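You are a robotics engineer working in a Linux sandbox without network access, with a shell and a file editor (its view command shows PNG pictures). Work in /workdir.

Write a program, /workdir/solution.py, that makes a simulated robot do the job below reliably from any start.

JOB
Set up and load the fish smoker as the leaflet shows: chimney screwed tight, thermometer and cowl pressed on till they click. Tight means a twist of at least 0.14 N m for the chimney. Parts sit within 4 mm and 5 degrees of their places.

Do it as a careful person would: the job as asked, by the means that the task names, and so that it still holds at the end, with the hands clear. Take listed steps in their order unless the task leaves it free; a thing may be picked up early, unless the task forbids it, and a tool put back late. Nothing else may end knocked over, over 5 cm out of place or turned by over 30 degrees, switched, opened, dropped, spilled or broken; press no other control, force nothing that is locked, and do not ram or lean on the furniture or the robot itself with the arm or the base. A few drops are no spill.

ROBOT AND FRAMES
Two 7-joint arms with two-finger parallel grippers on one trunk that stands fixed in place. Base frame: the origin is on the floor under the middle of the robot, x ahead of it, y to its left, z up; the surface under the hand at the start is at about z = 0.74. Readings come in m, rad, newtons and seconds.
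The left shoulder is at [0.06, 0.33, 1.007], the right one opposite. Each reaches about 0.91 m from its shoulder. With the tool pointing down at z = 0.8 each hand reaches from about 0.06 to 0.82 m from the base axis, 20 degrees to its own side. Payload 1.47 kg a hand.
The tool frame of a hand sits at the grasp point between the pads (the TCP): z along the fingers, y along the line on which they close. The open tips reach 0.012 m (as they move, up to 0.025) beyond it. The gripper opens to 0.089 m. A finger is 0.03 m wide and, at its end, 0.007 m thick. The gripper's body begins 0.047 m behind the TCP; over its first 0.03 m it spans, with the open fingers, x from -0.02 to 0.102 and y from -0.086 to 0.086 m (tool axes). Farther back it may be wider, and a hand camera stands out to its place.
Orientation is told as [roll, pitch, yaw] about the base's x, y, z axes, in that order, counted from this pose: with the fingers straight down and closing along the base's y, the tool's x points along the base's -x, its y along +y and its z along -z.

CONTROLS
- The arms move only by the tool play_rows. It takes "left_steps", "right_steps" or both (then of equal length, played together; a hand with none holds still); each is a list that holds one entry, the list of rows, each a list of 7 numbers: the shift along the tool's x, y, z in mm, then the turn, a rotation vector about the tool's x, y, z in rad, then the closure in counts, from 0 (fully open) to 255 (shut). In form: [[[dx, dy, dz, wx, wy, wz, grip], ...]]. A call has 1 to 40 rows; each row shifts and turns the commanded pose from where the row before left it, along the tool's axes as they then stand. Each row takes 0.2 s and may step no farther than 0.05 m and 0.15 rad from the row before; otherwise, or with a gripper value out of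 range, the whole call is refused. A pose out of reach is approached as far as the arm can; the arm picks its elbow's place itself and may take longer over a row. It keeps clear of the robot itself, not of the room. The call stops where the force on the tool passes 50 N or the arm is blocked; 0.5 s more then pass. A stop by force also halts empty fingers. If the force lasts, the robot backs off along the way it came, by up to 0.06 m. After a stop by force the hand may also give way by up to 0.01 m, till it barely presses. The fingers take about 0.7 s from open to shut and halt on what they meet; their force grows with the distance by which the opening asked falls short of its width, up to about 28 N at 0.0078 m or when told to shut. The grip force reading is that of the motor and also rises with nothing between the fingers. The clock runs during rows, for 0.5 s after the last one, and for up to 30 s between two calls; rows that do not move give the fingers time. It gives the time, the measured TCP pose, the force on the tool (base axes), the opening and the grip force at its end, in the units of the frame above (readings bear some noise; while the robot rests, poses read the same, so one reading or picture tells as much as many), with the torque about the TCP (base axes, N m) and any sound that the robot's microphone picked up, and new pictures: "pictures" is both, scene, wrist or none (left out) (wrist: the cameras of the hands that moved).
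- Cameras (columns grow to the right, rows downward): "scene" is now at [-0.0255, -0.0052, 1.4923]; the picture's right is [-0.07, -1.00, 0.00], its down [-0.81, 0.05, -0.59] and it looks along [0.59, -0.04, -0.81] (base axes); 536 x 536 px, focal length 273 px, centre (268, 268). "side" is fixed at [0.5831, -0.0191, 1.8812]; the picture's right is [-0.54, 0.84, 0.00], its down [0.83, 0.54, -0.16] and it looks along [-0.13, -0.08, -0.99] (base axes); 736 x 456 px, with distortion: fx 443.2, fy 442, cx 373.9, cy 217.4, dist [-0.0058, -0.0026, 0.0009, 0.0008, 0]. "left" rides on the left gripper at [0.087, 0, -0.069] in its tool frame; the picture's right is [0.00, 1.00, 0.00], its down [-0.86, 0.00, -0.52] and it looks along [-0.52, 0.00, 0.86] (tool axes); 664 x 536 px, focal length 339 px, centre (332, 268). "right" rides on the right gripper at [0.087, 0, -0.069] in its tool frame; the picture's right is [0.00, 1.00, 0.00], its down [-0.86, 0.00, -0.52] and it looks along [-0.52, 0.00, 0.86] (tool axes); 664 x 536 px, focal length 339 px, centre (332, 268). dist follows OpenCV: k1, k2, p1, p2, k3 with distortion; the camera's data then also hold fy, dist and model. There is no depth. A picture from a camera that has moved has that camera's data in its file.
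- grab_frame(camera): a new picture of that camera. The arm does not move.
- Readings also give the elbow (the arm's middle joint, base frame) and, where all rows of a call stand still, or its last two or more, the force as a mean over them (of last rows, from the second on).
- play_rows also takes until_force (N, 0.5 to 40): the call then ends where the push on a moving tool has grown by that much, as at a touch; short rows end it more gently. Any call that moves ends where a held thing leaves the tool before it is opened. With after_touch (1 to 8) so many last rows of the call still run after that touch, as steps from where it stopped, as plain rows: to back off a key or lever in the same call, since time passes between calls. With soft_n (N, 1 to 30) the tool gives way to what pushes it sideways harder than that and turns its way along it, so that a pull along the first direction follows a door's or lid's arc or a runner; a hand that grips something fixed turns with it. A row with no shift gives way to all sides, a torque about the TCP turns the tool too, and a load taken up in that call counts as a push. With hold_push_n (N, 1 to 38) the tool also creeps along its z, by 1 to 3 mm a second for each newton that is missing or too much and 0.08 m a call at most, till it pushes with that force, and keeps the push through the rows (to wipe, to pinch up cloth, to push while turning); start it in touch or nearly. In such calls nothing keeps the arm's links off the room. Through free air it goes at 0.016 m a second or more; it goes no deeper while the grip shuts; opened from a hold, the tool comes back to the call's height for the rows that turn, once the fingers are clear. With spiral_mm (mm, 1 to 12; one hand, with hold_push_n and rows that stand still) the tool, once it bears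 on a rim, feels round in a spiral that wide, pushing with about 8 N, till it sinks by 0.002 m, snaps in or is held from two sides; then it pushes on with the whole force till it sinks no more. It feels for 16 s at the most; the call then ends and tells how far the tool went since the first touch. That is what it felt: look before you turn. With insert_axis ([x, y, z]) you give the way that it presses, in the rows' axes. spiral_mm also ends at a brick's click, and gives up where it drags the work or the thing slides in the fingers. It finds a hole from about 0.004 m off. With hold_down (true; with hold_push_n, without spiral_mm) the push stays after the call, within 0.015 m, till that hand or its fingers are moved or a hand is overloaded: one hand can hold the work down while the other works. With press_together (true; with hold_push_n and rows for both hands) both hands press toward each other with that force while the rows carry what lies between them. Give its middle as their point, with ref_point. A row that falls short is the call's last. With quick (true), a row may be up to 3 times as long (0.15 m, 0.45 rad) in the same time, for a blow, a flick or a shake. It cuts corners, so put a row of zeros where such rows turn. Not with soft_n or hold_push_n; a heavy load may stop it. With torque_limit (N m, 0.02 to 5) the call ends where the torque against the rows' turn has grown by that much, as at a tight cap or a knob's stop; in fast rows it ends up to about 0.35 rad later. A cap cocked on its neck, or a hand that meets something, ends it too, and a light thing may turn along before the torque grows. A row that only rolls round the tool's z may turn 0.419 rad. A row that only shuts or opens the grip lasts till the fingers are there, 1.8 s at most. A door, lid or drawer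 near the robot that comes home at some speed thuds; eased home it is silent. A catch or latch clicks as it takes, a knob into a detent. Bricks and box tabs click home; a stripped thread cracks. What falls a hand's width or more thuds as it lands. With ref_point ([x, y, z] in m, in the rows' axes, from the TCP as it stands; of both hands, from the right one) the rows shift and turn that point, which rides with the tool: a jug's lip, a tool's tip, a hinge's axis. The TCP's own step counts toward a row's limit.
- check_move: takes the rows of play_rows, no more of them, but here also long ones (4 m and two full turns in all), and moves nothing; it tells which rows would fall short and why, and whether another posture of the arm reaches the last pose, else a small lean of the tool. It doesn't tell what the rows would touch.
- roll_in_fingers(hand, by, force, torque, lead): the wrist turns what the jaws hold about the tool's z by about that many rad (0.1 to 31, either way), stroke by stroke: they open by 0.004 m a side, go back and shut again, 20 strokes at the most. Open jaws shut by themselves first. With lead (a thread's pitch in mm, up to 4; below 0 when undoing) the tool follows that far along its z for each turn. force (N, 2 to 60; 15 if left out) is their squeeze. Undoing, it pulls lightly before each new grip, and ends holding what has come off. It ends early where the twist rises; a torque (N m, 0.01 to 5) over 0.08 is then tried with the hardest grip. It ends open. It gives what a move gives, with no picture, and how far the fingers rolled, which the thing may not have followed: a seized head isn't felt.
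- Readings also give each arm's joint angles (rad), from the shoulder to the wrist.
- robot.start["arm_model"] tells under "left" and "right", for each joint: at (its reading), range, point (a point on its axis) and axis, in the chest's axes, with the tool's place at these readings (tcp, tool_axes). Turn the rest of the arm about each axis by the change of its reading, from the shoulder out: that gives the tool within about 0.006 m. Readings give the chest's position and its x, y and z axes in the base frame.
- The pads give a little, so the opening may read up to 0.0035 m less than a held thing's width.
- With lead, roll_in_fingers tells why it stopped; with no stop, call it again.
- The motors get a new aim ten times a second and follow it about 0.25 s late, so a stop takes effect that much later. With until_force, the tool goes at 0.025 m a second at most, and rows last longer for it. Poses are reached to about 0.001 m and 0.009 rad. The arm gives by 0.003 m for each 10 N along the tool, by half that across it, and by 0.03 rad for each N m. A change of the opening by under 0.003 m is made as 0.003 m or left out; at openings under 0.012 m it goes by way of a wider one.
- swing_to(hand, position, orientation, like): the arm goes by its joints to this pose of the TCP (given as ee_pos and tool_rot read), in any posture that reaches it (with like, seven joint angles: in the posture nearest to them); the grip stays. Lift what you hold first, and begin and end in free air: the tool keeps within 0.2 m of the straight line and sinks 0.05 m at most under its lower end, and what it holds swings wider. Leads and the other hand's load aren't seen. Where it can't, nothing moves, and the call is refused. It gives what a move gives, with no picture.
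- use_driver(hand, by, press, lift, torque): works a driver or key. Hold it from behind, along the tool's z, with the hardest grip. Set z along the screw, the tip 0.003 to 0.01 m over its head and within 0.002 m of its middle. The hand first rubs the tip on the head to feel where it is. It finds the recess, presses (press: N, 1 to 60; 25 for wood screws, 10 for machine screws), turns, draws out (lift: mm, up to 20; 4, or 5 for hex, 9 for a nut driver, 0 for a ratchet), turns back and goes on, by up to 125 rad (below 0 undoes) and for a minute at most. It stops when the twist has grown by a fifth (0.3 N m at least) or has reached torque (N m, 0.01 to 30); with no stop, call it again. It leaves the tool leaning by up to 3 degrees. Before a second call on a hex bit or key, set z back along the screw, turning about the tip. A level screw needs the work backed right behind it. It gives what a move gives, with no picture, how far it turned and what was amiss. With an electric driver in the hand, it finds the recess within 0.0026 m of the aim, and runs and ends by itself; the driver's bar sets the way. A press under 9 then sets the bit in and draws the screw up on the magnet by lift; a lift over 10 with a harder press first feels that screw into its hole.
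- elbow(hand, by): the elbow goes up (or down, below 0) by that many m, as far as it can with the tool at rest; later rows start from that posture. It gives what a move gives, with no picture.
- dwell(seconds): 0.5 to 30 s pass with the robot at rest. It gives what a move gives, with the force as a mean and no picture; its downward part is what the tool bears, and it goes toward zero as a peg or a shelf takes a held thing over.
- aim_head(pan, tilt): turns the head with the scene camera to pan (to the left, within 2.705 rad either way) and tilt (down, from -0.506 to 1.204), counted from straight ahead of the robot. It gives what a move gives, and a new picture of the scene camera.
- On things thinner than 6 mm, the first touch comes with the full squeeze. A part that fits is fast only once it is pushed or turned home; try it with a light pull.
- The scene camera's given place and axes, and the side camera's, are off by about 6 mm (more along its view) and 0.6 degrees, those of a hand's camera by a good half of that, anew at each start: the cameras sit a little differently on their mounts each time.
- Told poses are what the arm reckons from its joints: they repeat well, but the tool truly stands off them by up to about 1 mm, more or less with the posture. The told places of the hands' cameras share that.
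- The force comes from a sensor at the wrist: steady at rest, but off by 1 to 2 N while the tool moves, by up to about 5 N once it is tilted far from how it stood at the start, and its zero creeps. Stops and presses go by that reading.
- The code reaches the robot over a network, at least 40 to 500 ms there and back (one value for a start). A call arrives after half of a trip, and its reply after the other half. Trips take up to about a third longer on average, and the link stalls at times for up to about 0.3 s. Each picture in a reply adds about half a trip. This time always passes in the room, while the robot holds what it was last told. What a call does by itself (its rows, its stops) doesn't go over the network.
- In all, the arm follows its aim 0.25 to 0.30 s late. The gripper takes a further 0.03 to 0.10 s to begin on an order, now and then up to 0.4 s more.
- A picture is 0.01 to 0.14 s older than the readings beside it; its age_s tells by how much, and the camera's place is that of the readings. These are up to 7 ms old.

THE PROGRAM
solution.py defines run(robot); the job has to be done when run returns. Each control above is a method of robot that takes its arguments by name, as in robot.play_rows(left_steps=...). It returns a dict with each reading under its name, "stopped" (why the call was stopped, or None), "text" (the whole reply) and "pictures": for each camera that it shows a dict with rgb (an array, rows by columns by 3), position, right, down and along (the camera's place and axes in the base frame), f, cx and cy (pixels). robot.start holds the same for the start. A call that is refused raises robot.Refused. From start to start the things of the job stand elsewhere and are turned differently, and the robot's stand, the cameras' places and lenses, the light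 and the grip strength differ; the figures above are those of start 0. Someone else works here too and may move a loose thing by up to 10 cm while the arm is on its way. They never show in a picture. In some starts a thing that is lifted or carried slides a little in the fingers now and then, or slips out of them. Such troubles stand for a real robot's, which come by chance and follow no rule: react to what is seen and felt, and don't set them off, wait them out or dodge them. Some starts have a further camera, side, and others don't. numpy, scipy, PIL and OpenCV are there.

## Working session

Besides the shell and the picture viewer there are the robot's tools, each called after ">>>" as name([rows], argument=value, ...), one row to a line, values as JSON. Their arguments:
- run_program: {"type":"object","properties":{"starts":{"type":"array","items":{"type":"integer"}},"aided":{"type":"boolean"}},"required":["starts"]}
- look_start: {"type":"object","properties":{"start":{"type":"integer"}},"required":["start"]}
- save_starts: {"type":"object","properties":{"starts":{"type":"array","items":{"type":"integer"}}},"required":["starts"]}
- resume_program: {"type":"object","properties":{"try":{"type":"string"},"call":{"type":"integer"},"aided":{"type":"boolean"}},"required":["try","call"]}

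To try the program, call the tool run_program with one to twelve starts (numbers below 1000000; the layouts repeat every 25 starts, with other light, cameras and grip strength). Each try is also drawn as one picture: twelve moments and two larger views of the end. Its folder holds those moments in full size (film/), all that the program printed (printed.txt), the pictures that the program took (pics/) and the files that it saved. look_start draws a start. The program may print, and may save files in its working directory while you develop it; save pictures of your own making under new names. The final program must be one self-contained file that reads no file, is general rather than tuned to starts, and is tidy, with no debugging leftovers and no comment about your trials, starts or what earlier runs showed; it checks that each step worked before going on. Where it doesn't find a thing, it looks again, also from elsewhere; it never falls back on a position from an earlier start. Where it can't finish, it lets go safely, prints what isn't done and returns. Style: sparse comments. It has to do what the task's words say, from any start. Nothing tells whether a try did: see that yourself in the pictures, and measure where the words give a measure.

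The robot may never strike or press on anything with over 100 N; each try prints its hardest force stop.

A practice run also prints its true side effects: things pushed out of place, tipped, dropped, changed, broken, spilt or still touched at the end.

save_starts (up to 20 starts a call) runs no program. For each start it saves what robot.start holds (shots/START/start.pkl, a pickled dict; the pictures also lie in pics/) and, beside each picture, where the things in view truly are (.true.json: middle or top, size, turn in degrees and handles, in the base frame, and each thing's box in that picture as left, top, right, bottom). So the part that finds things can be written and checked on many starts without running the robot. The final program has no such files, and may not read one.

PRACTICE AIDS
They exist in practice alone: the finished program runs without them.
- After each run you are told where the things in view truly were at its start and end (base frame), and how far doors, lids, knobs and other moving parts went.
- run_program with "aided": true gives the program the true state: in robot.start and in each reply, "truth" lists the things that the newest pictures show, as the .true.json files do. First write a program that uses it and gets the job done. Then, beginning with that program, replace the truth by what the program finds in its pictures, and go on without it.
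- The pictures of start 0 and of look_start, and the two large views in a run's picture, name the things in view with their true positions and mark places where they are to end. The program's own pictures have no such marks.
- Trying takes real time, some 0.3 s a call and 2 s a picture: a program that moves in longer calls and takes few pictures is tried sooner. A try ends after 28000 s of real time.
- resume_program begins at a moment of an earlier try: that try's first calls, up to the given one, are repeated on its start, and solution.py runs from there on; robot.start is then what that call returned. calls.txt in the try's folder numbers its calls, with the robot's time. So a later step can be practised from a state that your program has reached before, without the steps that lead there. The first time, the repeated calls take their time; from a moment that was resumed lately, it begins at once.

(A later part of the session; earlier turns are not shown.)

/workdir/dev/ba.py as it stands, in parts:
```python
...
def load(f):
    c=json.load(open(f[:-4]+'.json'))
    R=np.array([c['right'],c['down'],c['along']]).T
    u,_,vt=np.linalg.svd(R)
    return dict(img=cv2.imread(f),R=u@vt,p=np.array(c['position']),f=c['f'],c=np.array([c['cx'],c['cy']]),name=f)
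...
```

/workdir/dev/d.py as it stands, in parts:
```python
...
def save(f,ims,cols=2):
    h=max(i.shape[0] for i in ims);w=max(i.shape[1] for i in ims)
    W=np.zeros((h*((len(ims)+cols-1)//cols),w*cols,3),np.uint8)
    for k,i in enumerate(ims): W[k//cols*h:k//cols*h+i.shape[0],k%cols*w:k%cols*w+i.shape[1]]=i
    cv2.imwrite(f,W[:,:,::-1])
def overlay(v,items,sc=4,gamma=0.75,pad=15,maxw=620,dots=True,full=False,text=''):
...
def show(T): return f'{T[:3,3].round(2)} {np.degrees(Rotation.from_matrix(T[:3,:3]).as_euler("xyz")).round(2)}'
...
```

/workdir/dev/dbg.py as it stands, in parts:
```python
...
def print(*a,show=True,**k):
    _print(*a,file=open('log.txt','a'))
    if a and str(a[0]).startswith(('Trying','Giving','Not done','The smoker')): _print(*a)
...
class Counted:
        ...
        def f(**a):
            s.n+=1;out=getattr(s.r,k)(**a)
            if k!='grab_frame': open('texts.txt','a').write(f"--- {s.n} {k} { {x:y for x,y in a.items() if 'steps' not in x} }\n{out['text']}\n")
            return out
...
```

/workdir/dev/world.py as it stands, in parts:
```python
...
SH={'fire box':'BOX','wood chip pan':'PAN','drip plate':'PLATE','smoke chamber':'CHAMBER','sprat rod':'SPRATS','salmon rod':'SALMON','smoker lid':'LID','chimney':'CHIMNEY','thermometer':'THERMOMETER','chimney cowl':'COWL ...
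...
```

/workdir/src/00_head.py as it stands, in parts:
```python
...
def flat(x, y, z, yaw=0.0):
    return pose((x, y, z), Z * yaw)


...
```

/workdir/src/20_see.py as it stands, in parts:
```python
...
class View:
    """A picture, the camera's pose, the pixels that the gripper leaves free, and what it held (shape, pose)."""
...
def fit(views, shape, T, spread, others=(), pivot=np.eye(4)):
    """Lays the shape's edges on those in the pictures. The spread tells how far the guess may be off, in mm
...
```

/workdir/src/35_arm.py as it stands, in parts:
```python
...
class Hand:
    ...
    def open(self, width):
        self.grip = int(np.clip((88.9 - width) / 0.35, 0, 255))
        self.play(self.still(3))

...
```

```bash
cd /workdir; cat runs/024_start*/log.txt runs/023_start*/printed.txt runs/026_start*/log.txt | python -c "
import sys,re,collections,numpy as np
D=collections.defaultdict(list)
for l in sys.stdin:
    m=re.match(r'\S+ \d+ (held|fit) (\w+) \[(.*)\] ([\d.]+)',l)
    if m: D[m[1],m[2]].append((float(m[4]),*map(float,m[3].split())))
for k,v in sorted(D.items()):
    v=np.array(v);print(k,len(v),'scores',np.sort(v[:,0])[:6],'med',np.median(v[:,0]),'|d|95',np.percentile(abs(v[:,1:]),95,axis=0).round(1))
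"; grep -h "down chimney\|roll chimney" runs/024_start*/log.txt runs/023_start*/printed.txt | cut -c1-170; grep -h "misfit" runs/024_start*/log.txt runs/023_start*/printed.txt | awk '{gsub(/[][]/," ");if($4>2.2||$5>2.5)print}'
```

```text
('fit', 'board') 19 scores [0.41 0.41 0.44 0.44 0.46 0.46] med 0.52 |d|95 [2.1 3.  2.7 0.7 0.8 0.5]
('fit', 'box') 140 scores [0.48 0.51 0.52 0.53 0.54 0.54] med 0.67 |d|95 [2.7 1.6 1.7 0.6 0.6 0.3]
('fit', 'chamber') 212 scores [0.35 0.36 0.37 0.39 0.39 0.4 ] med 0.54 |d|95 [1.6 2.8 1.9 0.5 0.5 0.2]
('fit', 'chimney') 27 scores [0.32 0.4  0.42 0.42 0.43 0.43] med 0.49 |d|95 [1.8 1.8 2.  1.2 1.  0. ]
('fit', 'cowl') 10 scores [0.47 0.49 0.58 0.59 0.61 0.64] med 0.625 |d|95 [3.2 1.6 0.9 4.1 2.7 0. ]
('fit', 'lid') 57 scores [0.54 0.54 0.55 0.56 0.56 0.57] med 0.62 |d|95 [2.  1.7 1.7 0.5 0.5 0.6]
('fit', 'pan') 71 scores [0.46 0.48 0.49 0.5  0.51 0.53] med 0.64 |d|95 [2.6 3.  3.8 2.  2.3 1.3]
('fit', 'plate') 63 scores [0.51 0.53 0.53 0.55 0.55 0.56] med 0.64 |d|95 [3.3 3.5 5.  2.8 2.1 0.7]
('fit', 'salmon') 59 scores [0.48 0.5  0.53 0.54 0.54 0.54] med 0.62 |d|95 [2.1 3.6 2.6 0.6 1.4 0.4]
('fit', 'sprat') 126 scores [0.12 0.14 0.14 0.16 0.22 0.23] med 0.61 |d|95 [6.1 4.3 2.6 0.8 1.9 2. ]
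('fit', 'thermometer') 14 scores [0.4  0.43 0.5  0.56 0.57 0.61] med 0.62 |d|95 [2.1 1.3 2.4 4.  4.  0. ]
('held', 'chamber') 40 scores [0.34 0.37 0.38 0.39 0.4  0.41] med 0.5 |d|95 [1.2 3.3 4.9 1.7 0.4 0.3]
('held', 'chimney') 15 scores [0.38 0.39 0.41 0.42 0.43 0.44] med 0.45 |d|95 [1.8 0.7 1.5 1.2 0.7 0.6]
('held', 'cowl') 10 scores [0.58 0.58 0.62 0.63 0.64 0.65] med 0.645 |d|95 [1.1 1.  0.5 3.3 2.4 0.8]
('held', 'lid') 36 scores [0.44 0.44 0.44 0.44 0.44 0.45] med 0.535 |d|95 [0.3 0.8 0.9 0.3 0.3 0.4]
('held', 'pan') 64 scores [0.53 0.64 0.66 0.67 0.67 0.68] med 0.76 |d|95 [1.6 1.4 4.1 1.3 3.1 0.5]
('held', 'plate') 36 scores [0.55 0.57 0.59 0.59 0.59 0.59] med 0.63 |d|95 [0.8 0.2 3.5 0.8 1.  0.3]
('held', 'salmon') 53 scores [0.43 0.46 0.47 0.47 0.48 0.5 ] med 0.61 |d|95 [0.3 1.2 3.2 1.1 0.5 0.2]
('held', 'sprat') 108 scores [0.3  0.4  0.43 0.46 0.46 0.47] med 0.58 |d|95 [0.3 1.3 4.9 1.9 0.6 0.3]
('held', 'thermometer') 21 scores [0.46 0.48 0.5  0.51 0.51 0.55] med 0.57 |d|95 [2.8 1.2 2.  3.2 5.9 2.5]
898/386 down chimney [-0.3  0.   6. ] [ 0.  -0.3  0.6] stopped in row 18 (right hand): the forc
969/387 roll chimney 18.658 [ 622.5 -108.   992.7] the twist at the wrist rose to the torque asked for
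784/366 down chimney [ 0.2 -0.1  6.3] [-0.6  0.1  0.7] stopped in row 17 (right hand): the forc
846/367 roll chimney 18.5 [585.3 -96.1 993.2]
867/368 roll chimney 0.192 [585.2 -95.7 993.3] the twist at the wrist rose to the torque asked for
695/331 down chimney [-0.9 -0.   5.7] [-0.7  0.2  0. ] stopped in row 18 (right hand): the forc
756/332 roll chimney 17.977 [ 599.8 -107.4  992.6]
776/333 roll chimney 0.367 [ 599.9 -107.6  992.7] the twist at the wrist rose to the torque asked for
674/332 down chimney [0.  0.  5.9] [-0.8  0.9  0.4] stopped in row 17 (left hand): the force
736/333 roll chimney 17.977 [491.4 -83.5 993.7]
758/334 roll chimney 0.541 [491.1 -83.5 993.5] the twist at the wrist rose to the torque asked for
1079/435 down chimney [ 0.9 -0.5  9.3] [0.1 0.2 0.8] stopped in row 14 (right hand): the forc
1086/439 down chimney [-0.  -0.2  5.9] [0.  0.2 1.2] stopped in row 17 (right hand): the forc
1158/440 roll chimney 18.483 [ 551.4 -158.8  992. ] the twist at the wrist rose to the torque asked for
251/132 misfit chamber  8.6 1.5  set()
602/347 misfit lid  4.5 1.3  set()
127/62 misfit pan  4.2 2.2  set()
146/67 misfit pan  2.4 1.5  set()
125/47 misfit pan  2.3 0.4  set()
92/42 misfit pan  0.7 3.2  set()
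147/67 misfit pan  2.3 0.8  set()
124/62 misfit pan  2.7 1.8  set()
402/195 misfit sprat  1.6 3.   set()
602/298 misfit lid  2.7 1.7  set()
119/62 misfit pan  2.8 0.4  set()
156/83 misfit plate  2.3 0.8  set()
```

```bash
cd /workdir; sed -n 17,45p runs/024_start74/log.txt | grep -v "locate [bcrl]\|locate plate"| cut -c1-150; python dev/tx.py 24 74 44 48;  python dev/tx.py 24 74 72 76; python dev/tx.py 24 74 98 104; for s in 52 57 58; do echo $s; grep "pan" runs/024_start$s/log.txt | head -12 | cut -c1-120; done
```

```text
85/39 misfit pan [0.9 1.1] set()
92/44 7 fit pan [-1.5  1.2  3.7 -0.5  1.8  0.5] 0.58
Trying again: the fingers met something at the wood chip pan.
132/66 locate pan (array([449. , 153.2, 739. ]), -174) 0.77
155/72 8 fit pan [ 0.9  0.1  0.6  1.7 -1.2 -0. ] 0.64
Trying again: the fingers met something at the wood chip pan.
193/93 locate pan (array([448.9, 152.3, 739.8]), -174) 0.79
216/98 9 fit pan [-1.6  0.4 -0.1 -0.3  0.5  0.3] 0.64
225/103 grip pan right 60.1 25.8 short -0.4 lean 1 [ 0.5 -0.5  0.3] [ 0.6  0.8  0.4  1.6 -0.4  0.9 -2.1]
235/106 10 held pan [ 0.1  0.1 -0.1  0.3  0.  -0.5] 0.72
235/106 11 fit box [ 0.3 -0.4 -0.3  0.1 -0.1  0. ] 0.74
237/108 12 held pan [ 0.2  0.   0.1  0.  -0.1 -0.1] 0.77
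237/108 13 fit box [-0.2 -0.  -0.4  0.1 -0.1  0. ] 0.67
242/110 down pan [0.6 0.5 0.2] [-0.2 -0.4  0.6] stopped in row 15 (right hand): the forc
247/115 14 fit pan [ 1.3 -0.3  0.8  0.6 -0.3  0. ] 0.68
247/115 misfit pan [1.2 0.6] set()
262/122 15 fit plate [ 1.   1.6 -3.1 -1.5  0.8 -0.5] 0.65
46 play_ r [0.448,0.1499,0.8394] [-0.023,0.026,-3.03] [0.0,0.1,0.0] 0.0699 
47 play_ r [0.448,0.1493,0.8152] [-0.026,0.029,-3.023] [0.1,-0.1,0.2] 0.0699 
48 play_ r [0.449,0.1526,0.7873] [-0.033,0.033,-3.03] [-0.1,-0.3,0.3] 0.0699 T
74 play_ l [0.4492,0.1522,0.8409] [0.004,0.014,-3.028] [-0.3,-0.1,-0.1] 0.0699 
75 play_ l [0.4486,0.1521,0.815] [0.003,0.005,-3.028] [0.0,-0.2,0.1] 0.0699 
76 play_ l [0.4482,0.1523,0.7821] [-0.005,0.005,-3.028] [-0.1,-0.1,0.0] 0.0699 T
100 play_ r [0.4493,0.1518,0.8404] [0.0,-0.021,0.117] [-0.3,-0.1,0.0] 0.0699 
101 play_ r [0.4497,0.1513,0.8162] [0.007,-0.019,0.117] [-0.2,-0.1,-0.3] 0.0699 
102 play_ r [0.4508,0.1512,0.7752] [0.005,-0.017,0.126] [0.0,-0.1,0.1] 0.0699 
103 play_ r [0.4508,0.1513,0.7753] [0.005,-0.018,0.124] [0.5,-0.5,0.3] 0.0601 
104 play_ r [0.5862,-0.0588,0.8411] [-0.002,0.007,1.553] [-0.2,0.1,-0.6] 0.0601 
52
37/18 locate pan (array([526.7,  39.3, 745.5]), 97) 0.65
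37/18 locate pan (array([442.5,  18. , 747.6]), 93) 0.63
63/25 1 fit pan [-0.1 -3.5 -4.7 -0.2 -0.5 -0.1] 0.62
Trying again: the fingers met something at the wood chip pan.
100/46 locate pan (array([515.5,  12.8, 745.1]), -83) 0.64
100/46 locate pan (array([442. ,  18.4, 747.9]), 93) 0.63
117/51 2 fit pan [ 0.6  0.3 -3.8  1.6 -2.4  0.2] 0.6
126/56 grip pan right 50.0 27.7 short 0.2 lean 14 [ 0.2 -0.4  0.2] [ 0.   0.6  0.7  2.  -0.9  0.6  1.2]
129/58 3 held pan [-0.  -2.2  3.  -0.2  0.1 -0.2] 0.75
131/60 5 held pan [-0.  -0.   0.   0.1  0.  -0. ] 0.81
136/62 down pan [0.  0.7 1.3] [-0.1 -0.2  1. ] stopped in row 15 (right hand): the forc
141/67 7 fit pan [0.2 0.1 0.3 0.2 0.4 0.1] 0.64
57
37/17 locate pan (array([514.7,  77.7, 740.4]), 92) 0.76
37/17 locate pan (array([607. ,  69.1, 740.2]), 105) 0.75
58/22 1 fit pan [-0.8  1.7  1.7  2.5 -1.8 -0.8] 0.68
Trying again: the fingers met something at the wood chip pan.
96/43 locate pan (array([592.3, 124.4, 740. ]), -77) 0.76
96/43 locate pan (array([514.5,  76.9, 740.4]), 91) 0.74
119/48 2 fit pan [-1.9 -0.6  1.8 -0.8  1.   0.2] 0.61
128/53 grip pan right 50.5 27.8 short -0.1 lean 2 [ 0.1 -0.1  0.2] [ 0.5  0.7  0.3  1.6 -0.3  0.9 -2.2]
134/55 3 held pan [ 0.2 -0.1  1.2 -0.7 -0.7 -0.4] 0.72
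137/57 5 held pan [ 0.1  0.2  0.2  0.1 -0.4 -0.1] 0.81
141/59 down pan [0.5 0.4 0.9] [-0.1 -0.1  0.5] stopped in row 12 (right hand): the forc
146/64 7 fit pan [-0.5  0.4  0.2 -0.2 -0.4  0.4] 0.73
58
37/18 locate pan (array([505.5, 164.3, 745.4]), 165) 0.58
37/18 locate pan (array([588.3, 168.4, 742.6]), -175) 0.54
59/23 1 fit pan [-0.3  0.5  0.5 -0.9  0.7  1.1] 0.64
Trying again: the fingers met something at the wood chip pan.
98/45 locate pan (array([513.2, 162.6, 745.4]), 167) 0.56
98/45 locate pan (array([621.6, 140. , 742.8]), -174) 0.56
121/51 2 fit pan [-6.5  1.3 -1.1  0.1 -0.9  0.1] 0.55
130/56 grip pan left 60.0 27.5 short -0.5 lean 24 [-0.2  0.2  0.4] [ 0.2  0.5  0.2  2.  -0.9  0.3  1.2]
134/58 3 held pan [-1.5  0.2  2.4  0.1 -0.2  0.2] 0.8
136/60 5 held pan [-0.2  0.   0.1  0.   0.4 -0. ] 0.84
141/62 down pan [ 0.2 -0.   1.4] [0.1 0.  1.1] stopped in row 15 (left hand): the force
146/67 7 fit pan [ 0.4  1.5  0.7  0.1  1.3 -0.2] 0.56
```

```bash
cd /workdir/dev; cat > r1.py <<'E'
from world import *
def unpack(vs): 
    V=[]
    for png,VT,ff,c,free in vs:
        rgb=cv2.imdecode(png,1);V.append(View({'rgb':rgb,'f':ff,'cx':c[0]+.5,'cy':c[1]+.5},VT,np.unpackbits(free)[:rgb.shape[0]*rgb.shape[1]].reshape(rgb.shape[:2])))
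    return V
if __name__=='__main__':
  for s in sys.argv[1:]:
    ims=[]
    for rec in pickle.load(open(f'/workdir/runs/026_start{s}/drops.pkl','rb')):
        t0=time.time();V=unpack(rec['over']);sh=globals()[SH[rec['name']]];P=dict(rec['parts']);things=[(globals()[SH[a]],b) for a,b in rec['parts']]
        others=[b[:3,3] for a,b in rec['parts'] if a in('sprat rod','salmon rod')]
        seeds=[P['rod stand']@flat(x,0,z) for x in np.arange(-120,121,15) for z in (98,108)]+[P['smoke chamber']@flat(x,0,z) for x in np.arange(-96,97,16) for z in (103,114)]
        seeds=[T for T in seeds if all(norm(T[:3,3]-o)>15 for o in others)]
        F=[fit(V,sh,T,(8,8,3,1,5,8),things) for T in seeds]
        F=sorted(F,key=second)[::-1];best=F[0];rest=[f for f in F if norm(f[0][:3,3]-best[0][:3,3])>10]
        print(s,rec['name'],rec['at'],'origin',rec['origin'][:3,3],show(best[0]),round(best[1],2),'next',rest[0][0][:3,3],round(rest[0][1],2),len(seeds),round(time.time()-t0),flush=True)
        ims.append(overlay(V[1],[(sh,best[0])],pad=110,maxw=420))
    save(f'/tmp/r{s}.png',ims,3)
E
python r1.py 0 > /tmp/r0.txt & python r1.py 3 14; wait; cat /tmp/r0.txt
```

```text
3 salmon rod 2 origin [691.85  -2.2  835.51] [692.93  -3.07 835.74] [  0.22   1.49 -90.41] 0.34 next [685.94 156.1  840.34] 0.33 43 7
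3 sprat rod 4 origin [691.35  79.56 836.18] [688.91  -2.76 843.36] [ -0.06   1.97 -90.17] 0.36 next [687.92  79.7  835.98] 0.34 47 7
3 sprat rod 4 origin [690.77 161.25 836.34] [681.46 150.32 845.52] [ -0.89  -0.95 -88.79] 0.4 next [690.56  -2.55 838.8 ] 0.37 50 8
3 salmon rod 7 origin [691.28  38.64 835.42] [691.39  -2.07 836.15] [ -0.47  -1.61 -89.42] 0.38 next [686.66 154.39 835.26] 0.36 53 8
3 sprat rod 12 origin [690.44 120.01 835.66] [686.64  80.28 834.62] [ -0.93   1.05 -89.3 ] 0.38 next [ 640.52 -166.87  897.96] 0.37 57 8
3 sprat rod 15 origin [688.02 202.51 835.42] [ 645.4  -115.77  885.64] [  0.25  -0.63 -92.42] 0.49 next [686.72  -2.42 835.32] 0.41 60 9
14 salmon rod 2 origin [693.32  35.01 836.14] [696.07  38.67 835.03] [ -0.28  -0.12 -90.32] 0.4 next [688.22  69.81 845.12] 0.29 43 5
14 sprat rod 5 origin [694.75 117.   834.86] [696.07  37.63 835.88] [  0.01  -0.58 -90.47] 0.37 next [692.91 238.73 847.69] 0.32 47 3
14 sprat rod 5 origin [696.52 200.35 836.28] [698.31 203.25 835.9 ] [ -0.13  -0.02 -90.56] 0.45 next [695.73  37.31 837.11] 0.4 50 4
14 salmon rod 8 origin [694.29  76.64 835.63] [693.25 210.92 838.24] [  0.63  -0.72 -89.34] 0.42 next [693.52 251.4  839.11] 0.37 53 4
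14 sprat rod 15 origin [701.63 249.45 836.86] [692.7  209.85 834.41] [  2.65  -2.83 -89.29] 0.42 next [690.9   46.28 843.72] 0.27 56 4
0 salmon rod 2 origin [614.63  97.67 836.33] [615.98  96.83 839.93] [  0.26  -1.31 -89.04] 0.53 next [612.37 298.04 842.6 ] 0.46 43 8
0 sprat rod 3 origin [613.76 179.07 836.71] [614.93 178.42 837.63] [  1.17   1.5  -89.47] 0.52 next [616.58  96.93 836.74] 0.47 47 8
0 sprat rod 5 origin [612.76 260.54 835.94] [614.55 260.52 837.78] [  0.45  -0.37 -89.  ] 0.55 next [615.11 178.53 837.27] 0.53 50 8
0 salmon rod 8 origin [613.99 138.16 835.44] [613.99 260.44 838.56] [  0.6    0.53 -89.2 ] 0.52 next [615.29 179.85 835.21] 0.51 53 9
0 sprat rod 12 origin [612.99 219.83 835.67] [570.4  -30.58 899.43] [-0.11  2.06 82.77] 0.55 next [614.73 260.77 837.03] 0.52 57 9
0 sprat rod 20 origin [611.75 301.8  835.59] [614.27 261.35 837.31] [  1.03   1.06 -89.25] 0.56 next [570.57 -30.5  899.27] 0.56 60 9
```

```bash
cd /workdir && wc -l src/* && cat src/00_head.py src/20_see.py
```

```text
   83 src/00_head.py
  215 src/20_see.py
  151 src/25_search.py
   70 src/30_gripper.py
  163 src/35_arm.py
  150 src/40_parts.py
   59 src/60_plan.py
   36 src/65_find.py
  224 src/70_job.py
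  253 src/80_work.py
  130 src/90_run.py
 1534 total
"""Sets up and loads the fish smoker. Lengths are in mm, poses are 4 x 4 matrices in the base frame."""
import contextlib
import itertools
import re
from operator import itemgetter

import cv2
import numpy as np
from numpy.linalg import inv, norm
from scipy.optimize import linear_sum_assignment
from scipy.spatial.transform import Rotation

X, Y, Z = np.eye(3)
DOWN = np.diag([-1.0, 1.0, -1.0])
TABLE = 740.0
rad, first, second = np.radians, itemgetter(0), itemgetter(1)


class Trouble(Exception):
    """A step did not work and may be tried again."""


# ---------------------------------------------------------------- poses

def pose(p=(0, 0, 0), turn=(0, 0, 0)):
    T = np.eye(4)
    T[:3, :3] = turn if np.ndim(turn) == 2 else Rotation.from_rotvec(turn).as_matrix()
    T[:3, 3] = p
    return T


def flat(x, y, z, yaw=0.0):
    return pose((x, y, z), Z * yaw)


def apply(T, points):
    return np.asarray(points, float) @ T[:3, :3].T + T[:3, 3]


def shifted(T, by):
    return pose(by) @ T


def rotvec(R):
    return Rotation.from_matrix(R[..., :3, :3]).as_rotvec()


def unit(v):
    return np.asarray(v, float) / (norm(v, axis=-1, keepdims=True) + 1e-12)


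def angle(a, b):
    return float(np.arccos(np.clip(unit(a) @ unit(b), -1, 1)))


def wrap(a):
    return (a + np.pi) % (2 * np.pi) - np.pi


def yaw_of(T):
    return float(np.arctan2(T[1, 0], T[0, 0]))


def frame(p, z, y):
    """Pose at p with the given z axis and a y axis as near to y as can be."""
    z = unit(z)
    x = unit(np.cross(y, z))
    return pose(p, np.array([x, np.cross(z, x), z]).T)


def along(p, z):
    return frame(p, z, Y if abs(unit(z)[1]) < 0.9 else X)


def tool(p, yaw, lean=0.0):
    """Tool pose with the camera on the side that yaw points to; lean > 0 points the fingers that way."""
    return flat(*p, yaw + np.pi) @ pose(turn=Y * lean) @ pose(turn=DOWN)


def tip_reach(opening):
    """How far the finger tips stand beyond the TCP; they swing on 55 mm links."""
    return np.sqrt(55.0 ** 2 - (opening / 2 - 9.0) ** 2) - 30.0



# ---------------------------------------------------------------- shapes

def line(a, b, gap=5.0):
    """Edge samples: rows of a point and a direction."""
    a, b = np.array(a, float), np.array(b, float)
    n = max(2, int(norm(b - a) / gap))
    return np.c_[a + np.outer((np.arange(n) + 0.5) / n, b - a), np.tile(unit(b - a), (n, 1))]


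def oblong(a, b, z, corner=0.0, gap=5.0, at=(0, 0)):
    sides = [line((corner - a, s * b, z), (a - corner, s * b, z), gap) for s in (1, -1)]
    sides += [line((s * a, corner - b, z), (s * a, b - corner, z), gap) for s in (1, -1)]
    return np.vstack(sides) + [*at, 0, 0, 0, 0]


def uprights(a, b, low, high, gap=5.0):
    return mirrored(line((a, b, low), (a, b, high), gap))


def ring(r, z, n=24, at=(0, 0)):
    a = np.arange(n) * 2 * np.pi / n
    return np.c_[at[0] + r * np.cos(a), at[1] + r * np.sin(a), np.full(n, z), -np.sin(a), np.cos(a), np.zeros(n)]


def mirrored(edges):
    return np.vstack([edges * [x, y, 1, x, y, 1] for x in (1, -1) for y in (1, -1)])


def block(a, b, low, high, at=(0, 0)):
    return [[at[0] - a, at[1] - b, low], [at[0] + a, at[1] + b, high]]


def walls(a, b, thick, low, high):
    return ([block(a, thick / 2, low, high, (0, s * (b - thick / 2))) for s in (1, -1)]
            + [block(thick / 2, b, low, high, (s * (a - thick / 2), 0)) for s in (1, -1)])


class Shape:
    """Sharp edges to look for, blocks that fill the body, and marks at which a colour shows."""

    def __init__(self, edges, blocks, colour=None, marks=()):
        self.edges, self.colour, self.marks = np.vstack(edges), colour, np.array(marks, float)
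        self.blocks = np.array(blocks, float)
        self.bounds = self.blocks[:, 0].min(0), self.blocks[:, 1].max(0)

    def skin(self):
        """Points on the edges of the blocks, as balls without size."""
        points = np.vstack([grid(*[np.linspace(a, b, 2 + int((b - a) / 30)) for a, b in box.T]) for box in self.blocks])
        return np.c_[points, np.zeros(len(points))]

    def outline(self, eye):
        return self.edges

    def hides(self, points, eye):
        way = (eye - points + 1e-9)[:, None]
        t = [(side - points[:, None]) / way for side in (self.blocks[:, 0] + 0.4, self.blocks[:, 1] - 0.4)]
        enter, leave = np.minimum(*t).max(2), np.maximum(*t).min(2)
        return ((leave > enter) & (leave > 0) & (enter < 1)).any(1)

    def distance(self, points):
        out = np.maximum(self.blocks[:, 0] - points[..., None, :], points[..., None, :] - self.blocks[:, 1])
        return (norm(np.maximum(out, 0), axis=-1) + np.minimum(out.max(-1), 0)).min(-1)


class Round(Shape):
    """A turned part: stacked cylinders (radius, low, high) and circular edges (radius, height)."""

    def __init__(self, stack, rings, colour, marks):
        super().__init__([ring(r, z, int(8 + 1.3 * r)) for r, z in rings], [block(r, r, *z) for r, *z in stack], colour, marks)
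        self.stack = np.array(stack, float)
        self.flanks = np.vstack([line((r, 0, low), (r, 0, high), 3) for r, low, high in stack if high - low > 3])

    def skin(self):
        points = np.vstack([ring(r, z, 16)[:, :3] for r, *ends in self.stack for z in ends])
        return np.c_[points, np.zeros(len(points))]

    def outline(self, eye):
        r, z = self.flanks[:, 0], self.flanks[:, 2]
        spread = np.arccos(np.minimum(r / (norm(eye[:2]) + 1e-9), 1))
        sides = [np.arctan2(eye[1], eye[0]) + s * spread for s in (1, -1)]
        return np.vstack([self.edges] + [np.c_[r * np.cos(a), r * np.sin(a), z, self.flanks[:, 3:]] for a in sides])

    def hides(self, points, eye):
        steps = np.arange(1, 50, 1.5)[:, None]
        return (self.distance(points[:, None] + unit(eye - points)[:, None] * steps) < -0.3).any(1)

    def distance(self, points):
        r, z = norm(points[..., :2], axis=-1)[..., None], points[..., 2:]
        side, end = r - self.stack[:, 0], np.maximum(self.stack[:, 1] - z, z - self.stack[:, 2])
        return (np.hypot(np.maximum(side, 0), np.maximum(end, 0)) + np.minimum(np.maximum(side, end), 0)).min(-1)


# ---------------------------------------------------------------- pictures

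def sample(image, pixels):
    flat_list = np.ascontiguousarray(pixels.reshape(len(pixels), -1, 2), np.float32)
    values = cv2.remap(image, flat_list, None, cv2.INTER_LINEAR, borderMode=cv2.BORDER_REPLICATE)
    return values.reshape(pixels.shape[:-1] + image.shape[2:])


class View:
    """A picture, the camera's pose, the pixels that the gripper leaves free, and what it held (shape, pose)."""

    def __init__(self, picture, T, free=None, loads=()):
        self.rgb, self.T, self.f, self.loads = picture["rgb"], T, picture["f"], loads
        self.centre = np.array([picture["cx"], picture["cy"]]) - 0.5
        self.smooth = cv2.GaussianBlur(self.rgb.astype(np.float32), (0, 0), 0.7)
        self.free = np.ones(self.rgb.shape[:2], np.uint8) if free is None else free.copy()
        self.free[:4] = self.free[-4:] = self.free[:, :4] = self.free[:, -4:] = 0

    @property
    def eye(self):
        return self.T[:3, 3]

    def project(self, points):
        local = apply(inv(self.T), points)
        return np.clip(local[..., :2] / np.maximum(local[..., 2:], 1e-3), -9, 9) * self.f + self.centre

    def sees(self, pixels):
        return sample(self.free, pixels) > 0

    def trace(self, shape, T, others=()):
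        """The shape's visible edge samples: points, pixels and normals in the picture."""
        eye = apply(inv(T), self.eye)
        edges = shape.outline(eye)
        points = apply(T, edges[:, :3])
        pixels = self.project(points)
        tangent = self.project(apply(T, edges[:, :3] + edges[:, 3:])) - pixels
        seen = self.sees(pixels) & (norm(np.cross(edges[:, 3:], unit(eye - edges[:, :3])), axis=1) > 0.25)
        seen[seen] = ~shape.hides(edges[seen, :3], eye)
        for other, U in [*others, *[load for load in self.loads if load[0] is not shape]]:
            seen[seen] = ~other.hides(apply(inv(U), points[seen]), apply(inv(U), self.eye))
        return edges[seen, :3], pixels[seen], unit(tangent[seen, ::-1] * [-1, 1])

    def contrast(self, pixels, normals, reach):
        """Edge strength across each sample, in half pixels from -reach to reach."""
        across = np.arange(-reach - 0.5, reach + 0.6, 0.5)[:, None, None] * normals[:, None, None]
        aside = np.array([-2.0, -1, 0, 1, 2])[:, None] * (normals[:, ::-1] * [-1, 1])[:, None, None]
        strip = sample(self.smooth, pixels[:, None, None] + across + aside)
        profile = strip.mean(2)
        slant = norm(strip[:, 1:-1, 3] - strip[:, 1:-1, 1], axis=2) / 2
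        return np.maximum(norm(profile[:, 2:] - profile[:, :-2], axis=2) - slant, 0) / np.sqrt(3)

    def slopes(self, T, points, normals):
        """Pixels that the samples move along their normals for each mm and degree that the shape moves."""
        to_camera = inv(self.T) @ T
        local = apply(to_camera, points)
        rate = np.c_[normals, -np.sum(normals * local[:, :2], 1) / local[:, 2]] * self.f / local[:, 2:]
        rate = rate @ to_camera[:3, :3]
        return np.c_[rate, np.cross(points, rate) * rad(1)]


def nudged(T, step):
    return T @ pose(step[:3], rad(step[3:]))


def gather(views, shape, T, pivot, reach, others):
    slopes, strength = [np.zeros((0, 6))], [np.zeros((0, 4 * reach + 1))]
    for view in views:
        points, pixels, normals = view.trace(shape, T @ inv(pivot), others)
        if len(points):
            slopes.append(view.slopes(T, apply(inv(pivot), points), normals))
            strength.append(view.contrast(pixels, normals, reach))
    return np.vstack(slopes), np.vstack(strength)


def peaks(strength, width):
    """Offset in pixels and weight of the edge nearest to each sample."""
    offsets = (np.arange(strength.shape[1]) - strength.shape[1] // 2)[1:-1] / 2
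    a, b, c = strength[:, :-2], strength[:, 1:-1], strength[:, 2:]
    merit = ((b >= a) & (b > c)) * b / (b + 5) * np.exp(-0.5 * (offsets / width) ** 2)
    at = np.arange(len(b)), merit.argmax(1)
    return offsets[at[1]] + 0.25 * (a - c)[at] / np.minimum((a - 2 * b + c)[at], -1e-6), merit[at]


def search(slopes, strength, spread):
    """The step within the spread that lays most samples on edges."""
    rng = np.random.default_rng(0)
    merit, middle = (strength / (strength + 6)).astype(np.float32), strength.shape[1] // 2
    rows = np.arange(len(merit)) * merit.shape[1]
    steps = rng.uniform(-1, 1, (2500, 6)) * spread
    steps[0] = 0
    for blur, keep, scatter in ((3, 40, 0.22), (2, 25, 0.12), (1, 12, 0.06), (0.5, 5, 0.03), (0.5, 1, 0)):
        soft = cv2.GaussianBlur(merit, (15, 1), blur).ravel()
        at = np.clip(np.rint(2 * steps @ slopes.T) + middle, 0, 2 * middle).astype(int)
        best = steps[np.argsort(-soft[rows + at].sum(1))[:keep]]
        steps = np.vstack([best, np.repeat(best, 30, 0) + rng.normal(0, scatter, (30 * keep, 6)) * spread])
        steps = np.clip(steps, -1.2 * spread, 1.2 * spread)
    return best[0]


def fit(views, shape, T, spread, others=(), pivot=np.eye(4)):
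    """Lays the shape's edges on those in the pictures. The spread tells how far the guess may be off, in mm
    and degrees along the axes of the pivot. Gives the pose and the share of the edges that were found."""
    spread, start = np.array(spread, float), T @ pivot
    slopes, _ = gather(views, shape, start, pivot, 1, others)
    if len(slopes) < 12:
        return T, 0.0
    reach = int(np.clip(np.percentile(norm(slopes * spread, axis=1), 90) * 1.3 + 2, 3, 45))
    slopes, strength = gather(views, shape, start, pivot, reach, others)
    some = slice(None, None, 1 + len(slopes) // 700)
    total = search(slopes[some], strength[some], spread)
    for width in (1.6, 1.2, 0.9, 0.9):
        slopes, strength = gather(views, shape, nudged(start, total), pivot, 4, others)
        if len(slopes) < 12:
            return T, 0.0
        offsets, merit = peaks(strength, width)
        step, stiff = np.zeros(6), 0.1 / (spread + 1e-4) ** 2
        for _ in range(4):
            weighted = slopes.T * merit / (1 + ((offsets - slopes @ step) / 0.6) ** 2)
            step = np.linalg.solve(weighted @ slopes + np.diag(stiff), weighted @ offsets - stiff * total)
        total = total + step
    return nudged(start, total) @ inv(pivot), float(merit.mean())
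```

```bash
cd /workdir && cat src/35_arm.py src/30_gripper.py
```

```text
# ---------------------------------------------------------------- arms

OUT_OF_REACH = "out of reach"


class Chain:
    """Kinematics of one arm, for many poses at a time."""
    HOME = np.array([0, -0.2, 0, 2.0, 0, 1.3, 0])

    def __init__(self, model, chest):
        self.at = np.array(model["at"])
        self.limits = np.array(model["range"])
        self.axes = unit(np.array(model["axis"]) @ chest[:3, :3].T)
        self.points = apply(chest, np.array(model["point"]) * 1000)
        self.tcp = chest @ frame(np.array(model["tcp"]) * 1000, model["tool_axes"][2], model["tool_axes"][1])
        self.shoulder = self.points[0]

    def forward(self, q):
        R, t = np.tile(np.eye(3), (len(q), 1, 1)), np.zeros((len(q), 3))
        axes, points = [], []
        for a, p, d in zip(self.axes, self.points, (q - self.at).T):
            axes.append(R @ a)
            points.append(R @ p + t)
            K = np.cross(np.eye(3), a)
            R = R @ (np.eye(3) + np.sin(d)[:, None, None] * K + (1 - np.cos(d))[:, None, None] * (K @ K))
            t = points[-1] - R @ p
        return R @ self.tcp[:3, :3], R @ self.tcp[:3, 3] + t, np.stack(axes, 1), np.stack(points, 1)

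    def solve(self, poses):
        """Joint angles with the elbow up, and a cost that is infinite out of reach."""
        poses = np.array(poses).reshape(-1, 4, 4)
        q = np.tile(self.HOME, (len(poses), 1))
        out = poses[:, :3, 3] - 250 * poses[:, :3, 2] - self.shoulder
        q[:, 0] = np.arctan2(out[:, 1], out[:, 0]) * self.axes[0, 2]
        R = self.forward(q)[0]
        twist = Rotation.from_matrix(R.transpose(0, 2, 1) @ poses[:, :3, :3]).as_quat()
        q[:, 6] = wrap(2 * np.arctan2(twist[:, 2], twist[:, 3])) * np.sign(self.axes[6] @ self.tcp[:3, 2])
        free = [0, 1, 3, 4, 5, 6]
        for _ in range(30):
            R, p, axes, points = self.forward(q)
            miss = np.c_[(poses[:, :3, 3] - p) / 300, rotvec(poses[:, :3, :3] @ R.transpose(0, 2, 1))]
            J = np.concatenate([np.cross(axes, p[:, None] - points) / 300, axes], 2)[:, free]
            step = np.linalg.solve(J @ J.transpose(0, 2, 1) + 1e-3 * np.eye(6), J @ miss[..., None])[..., 0]
            q[:, free] += step * np.minimum(1, 0.4 / (norm(step, axis=1, keepdims=True) + 1e-9))
            q[:, 3] = np.maximum(q[:, 3], 0.45)
        q[:, 6] = wrap(q[:, 6])
        room = np.minimum(q - self.limits[:, 0], self.limits[:, 1] - q).min(1)
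        cost = (10 * np.maximum(1.2 - q[:, 3], 0) ** 2 + 3 * np.maximum(0.8 - room, 0)
                + 3 * np.maximum(0.55 - q[:, 5], 0) + 0.5 * np.maximum(np.abs(q[:, 4]) - 0.9, 0))
        bad = (norm(miss, axis=1) > 0.003) | (q[:, 3] < 0.56) | (room < 0.25) | (q[:, 5] < 0.08)
        return q, np.where(bad, np.inf, cost)


class Hand:
    def __init__(self, robot, state, name):
        self.robot, self.state, self.name = robot, state, name
        chest = pose(np.array(state["chest position"]) * 1000, np.array(state["chest axes"]).T)
        self.chain = Chain(state["arm_model"][name], chest)
        self.side = 1 if name == "left" else -1
        self.rest = self.post = tool((300, self.side * 440, 1080), 0)
        self.grip, self.mount = 0, None
        self.load = self.origin = self.width = None

    def read(self, what):
        return np.array(self.state[f"{self.name}_{what}"])

    @property
    def pose(self):
        return pose(self.read("ee_pos") * 1000, Rotation.from_euler("xyz", self.read("tool_rot")).as_matrix() @ DOWN)

    @property
    def opening(self):
        return float(self.read("opening")) * 1000

    def call(self, control, **arguments):
        try:
            reply = getattr(self.robot, control)(**arguments)
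        except self.robot.Refused as refusal:
            raise Trouble(f"{control} was refused: {refusal}") from refusal
        self.state.update(reply)
        self.state["sounds"] |= set(re.findall(r"\w+", str(reply.get("heard", ""))))
        return reply["stopped"] or OUT_OF_REACH * (OUT_OF_REACH in reply["text"])

    def rows(self, goals, step=40.0, spin=0.14):
        rows, T = [], self.pose
        for goal in goals:
            way, turn = goal[:3, 3] - T[:3, 3], rotvec(inv(T) @ goal)
            n = int(max(1, np.ceil(norm(way) / step), np.ceil(norm(turn) / spin)))
            for i in range(n):
                R = (T @ pose(turn=turn * i / n))[:3, :3]
                rows.append([*map(float, R.T @ way / n), *map(float, turn / n), self.grip])
            T = goal
        return rows

    def still(self, n):
        return [[0, 0, 0, 0, 0, 0, self.grip] for _ in range(n)]

    def play(self, rows, **how):
        for i in range(0, len(rows), 40):
            stopped = self.call("play_rows", pictures="none", **{self.name + "_steps": [rows[i:i + 40]]}, **how)
            if stopped:
                return stopped

    def move(self, *goals, step=40.0):
        """Goes through the goals; where a row falls a little short, it goes on from there."""
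        for _ in range(3):
            stopped = self.play(self.rows(goals, step) + self.still(2))
            gaps = [norm(self.pose[:3, 3] - T[:3, 3]) + 20 * norm(rotvec(inv(T) @ self.pose)) for T in goals]
            if stopped not in (None, OUT_OF_REACH) or min(gaps) > 20:
                break
            if gaps[-1] < 3:
                return
            goals = goals[min(np.argmin(gaps) + 1, len(goals) - 1):]
        if stopped not in (None, OUT_OF_REACH) or gaps[-1] > 6:
            raise Trouble(f"the {self.name} hand was held up: {stopped or OUT_OF_REACH}")

    def follow(self, path):
        """Goes along a path through free air in stretches, raising the elbow wherever it has sunk aside."""
        for stretch in np.array_split(path, 1 + len(path) // 9):
            self.move(*stretch)
            self.log("sag", self.name, self.sag())
            if self.sag() > 70:
                self.call("elbow", hand=self.name, by=0.3)
                self.log("sag after", self.name, self.sag())

    def feel(self, goal, force, step, **how):
        """Goes toward the goal till it touches something; gives the way that is left."""
        self.play(self.rows([goal], step) + self.still(1), until_force=force, **how)
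        return norm(goal[:3, 3] - self.pose[:3, 3])

    def open(self, width):
        self.grip = int(np.clip((88.9 - width) / 0.35, 0, 255))
        self.play(self.still(3))

    def shut(self):
        self.grip = 255
        self.play(self.still(4))

    def holds(self):
        return self.opening > max(self.width - 3, 1.5)

    def swing(self, T):
        self.call("swing_to", hand=self.name, position=(T[:3, 3] / 1000).tolist(), like=self.chain.solve(T)[0][0].tolist(),
                  orientation=Rotation.from_matrix(T[:3, :3] @ DOWN).as_euler("xyz").tolist())

    def sag(self):
        """How far the elbow is from the place that the plans count on."""
        elbows = self.chain.forward(np.array([self.read("joint angles"), self.chain.solve(self.pose)[0][0]]))[3][:, 3]
        return norm(elbows[0] - elbows[1])

    def twisted(self):
        return self.sag() > 110 or abs(self.read("joint angles")[6] - self.chain.solve(self.pose)[0][0, 6]) > 1.5

    def picture(self):
        return self.robot.grab_frame(camera=self.name)["pictures"][self.name], self.pose

    def view(self, picture, T):
        loads = [(self.load.shape, self.load.pose)] if self.load else []
        return View(picture, T @ self.mount, free_pixels(picture, self.mount, self.opening), loads)

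    def look(self):
        return self.view(*self.picture())


# ---------------------------------------------------------------- the gripper

MOUNT = frame((86.7, 0, -69.4), (-0.5166, 0, 0.8562), (-0.8562, 0, -0.5166))
FINGER_EDGES = np.vstack([
    line((11, 54.85, 8), (11, 54.87, -5), 1.4), line((11, 55.9, -9), (11, 55.97, -27), 1.5),
    line((15.54, 47, 10.93), (15.54, 51.5, 10.93), 0.7), line((11, 44.35, 11.64), (-9, 44.38, 11.64), 1.5),
    line((-14.36, 44.34, 6), (-14.36, 44.34, -23), 1.5), line((12.2, 65.24, -39.8), (12.2, 62.08, -36.6), 0.55)])
FINGERS = Shape([FINGER_EDGES, FINGER_EDGES * [1, -1, 1, 1, -1, 1]], [block(1, 1, -200, -199)])


def find_mount(pictures):
    """Where the camera truly sits on the gripper, from the outline of the open fingers."""
    view = View({**pictures[0], "rgb": np.max([p["rgb"] for p in pictures], axis=0)}, MOUNT)
    T, _ = fit([view], FINGERS, np.eye(4), [6, 6, 15, 1, 1, 1], pivot=MOUNT)
    T, _ = fit([view], FINGERS, T, [1.5] * 6, pivot=MOUNT)
    return inv(T) @ MOUNT


def gripper_balls(opening):
    """Balls (x, y, z, radius) that fill the gripper and the wrist."""
    y, z = opening / 2, tip_reach(opening)
    elbow = np.array([np.interp(opening, (5, 36, 89), v) for v in ((47, 60, 78), (-40, -50, -68))])
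    heel = np.array([y + 27, z - 60])
    finger = [(x, y + 4, z - 4, 4) for x in (-12.5, -6, 0, 6, 12.5)]
    finger += [(x, y + 5.5, z - back, 5.5) for x in (-11, 0, 11) for back in (12, 20, 28, 36)]
    finger += [(x, *at, 8) for x in (-8, 8) for at in ((y + 11, z - 48), heel, (heel + elbow) / 2, elbow)]
    body = [(0, side, -72, 24) for side in (-28, 0, 28)] + [(4, side, -100, 32) for side in (-24, 24)]
    body += [(0, 0, -back, r) for back, r in ((135, 46), (170, 42), (205, 45), (247, 56))]
    body += [(-44, side, -back, 17) for side in (-8, 8) for back in (98, 116)] + [(93, 0, -86, 24), (62, 0, -110, 16)]
    return np.vstack([finger, np.array(finger) * [1, -1, 1, 1], body])


class Balls(Shape):
    def __init__(self, balls):
        self.balls = balls
        self.bounds = (balls[:, :3] - balls[:, 3:]).min(0), (balls[:, :3] + balls[:, 3:]).max(0)

    def hides(self, points, eye):
        way = (eye - points)[:, None]
        out = self.balls[:, :3] - points[:, None]
        t = np.clip((out * way).sum(2) / (way * way).sum(2), 0, 1)
        return (norm(out - t[..., None] * way, axis=2) < self.balls[:, 3] + 1).any(1)

    def distance(self, points):
        return (norm(points[..., None, :] - self.balls[:, :3], axis=-1) - self.balls[:, 3]).min(-1)


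def free_pixels(picture, mount, opening):
    free = np.ones(picture["rgb"].shape[:2], np.uint8)
    balls = gripper_balls(opening)[:50]
    for (x, y, z), r in zip(apply(inv(mount), balls[:, :3]), balls[:, 3]):
        if z > 2 * r:
            middle = (int(picture["cx"] + picture["f"] * x / z), int(picture["cy"] + picture["f"] * y / z))
            cv2.circle(free, middle, int(picture["f"] * (r + 1.5) / z), 0, -1)
    free[-36:] = 0
    return free


def clearance(poses, balls, things):
    """For each pose, how far the balls stay from the table and the things (shape, pose); big balls keep a margin."""
    poses = np.array(poses).reshape(-1, 4, 4)
    points = np.einsum("nij,bj->nbi", poses[:, :3, :3], balls[:, :3]) + poses[:, None, :3, 3]
    room = points[..., 2] - TABLE
    for shape, T in things:
        local = apply(inv(T), points)
        near = norm(np.maximum(np.maximum(shape.bounds[0] - local, local - shape.bounds[1]), 0), axis=2) < balls[:, 3] + 25
        room[near] = np.minimum(room[near], shape.distance(local[near]))
    return (room - balls[:, 3] - np.clip(balls[:, 3] - 6, 0, 4)).min(1)
```

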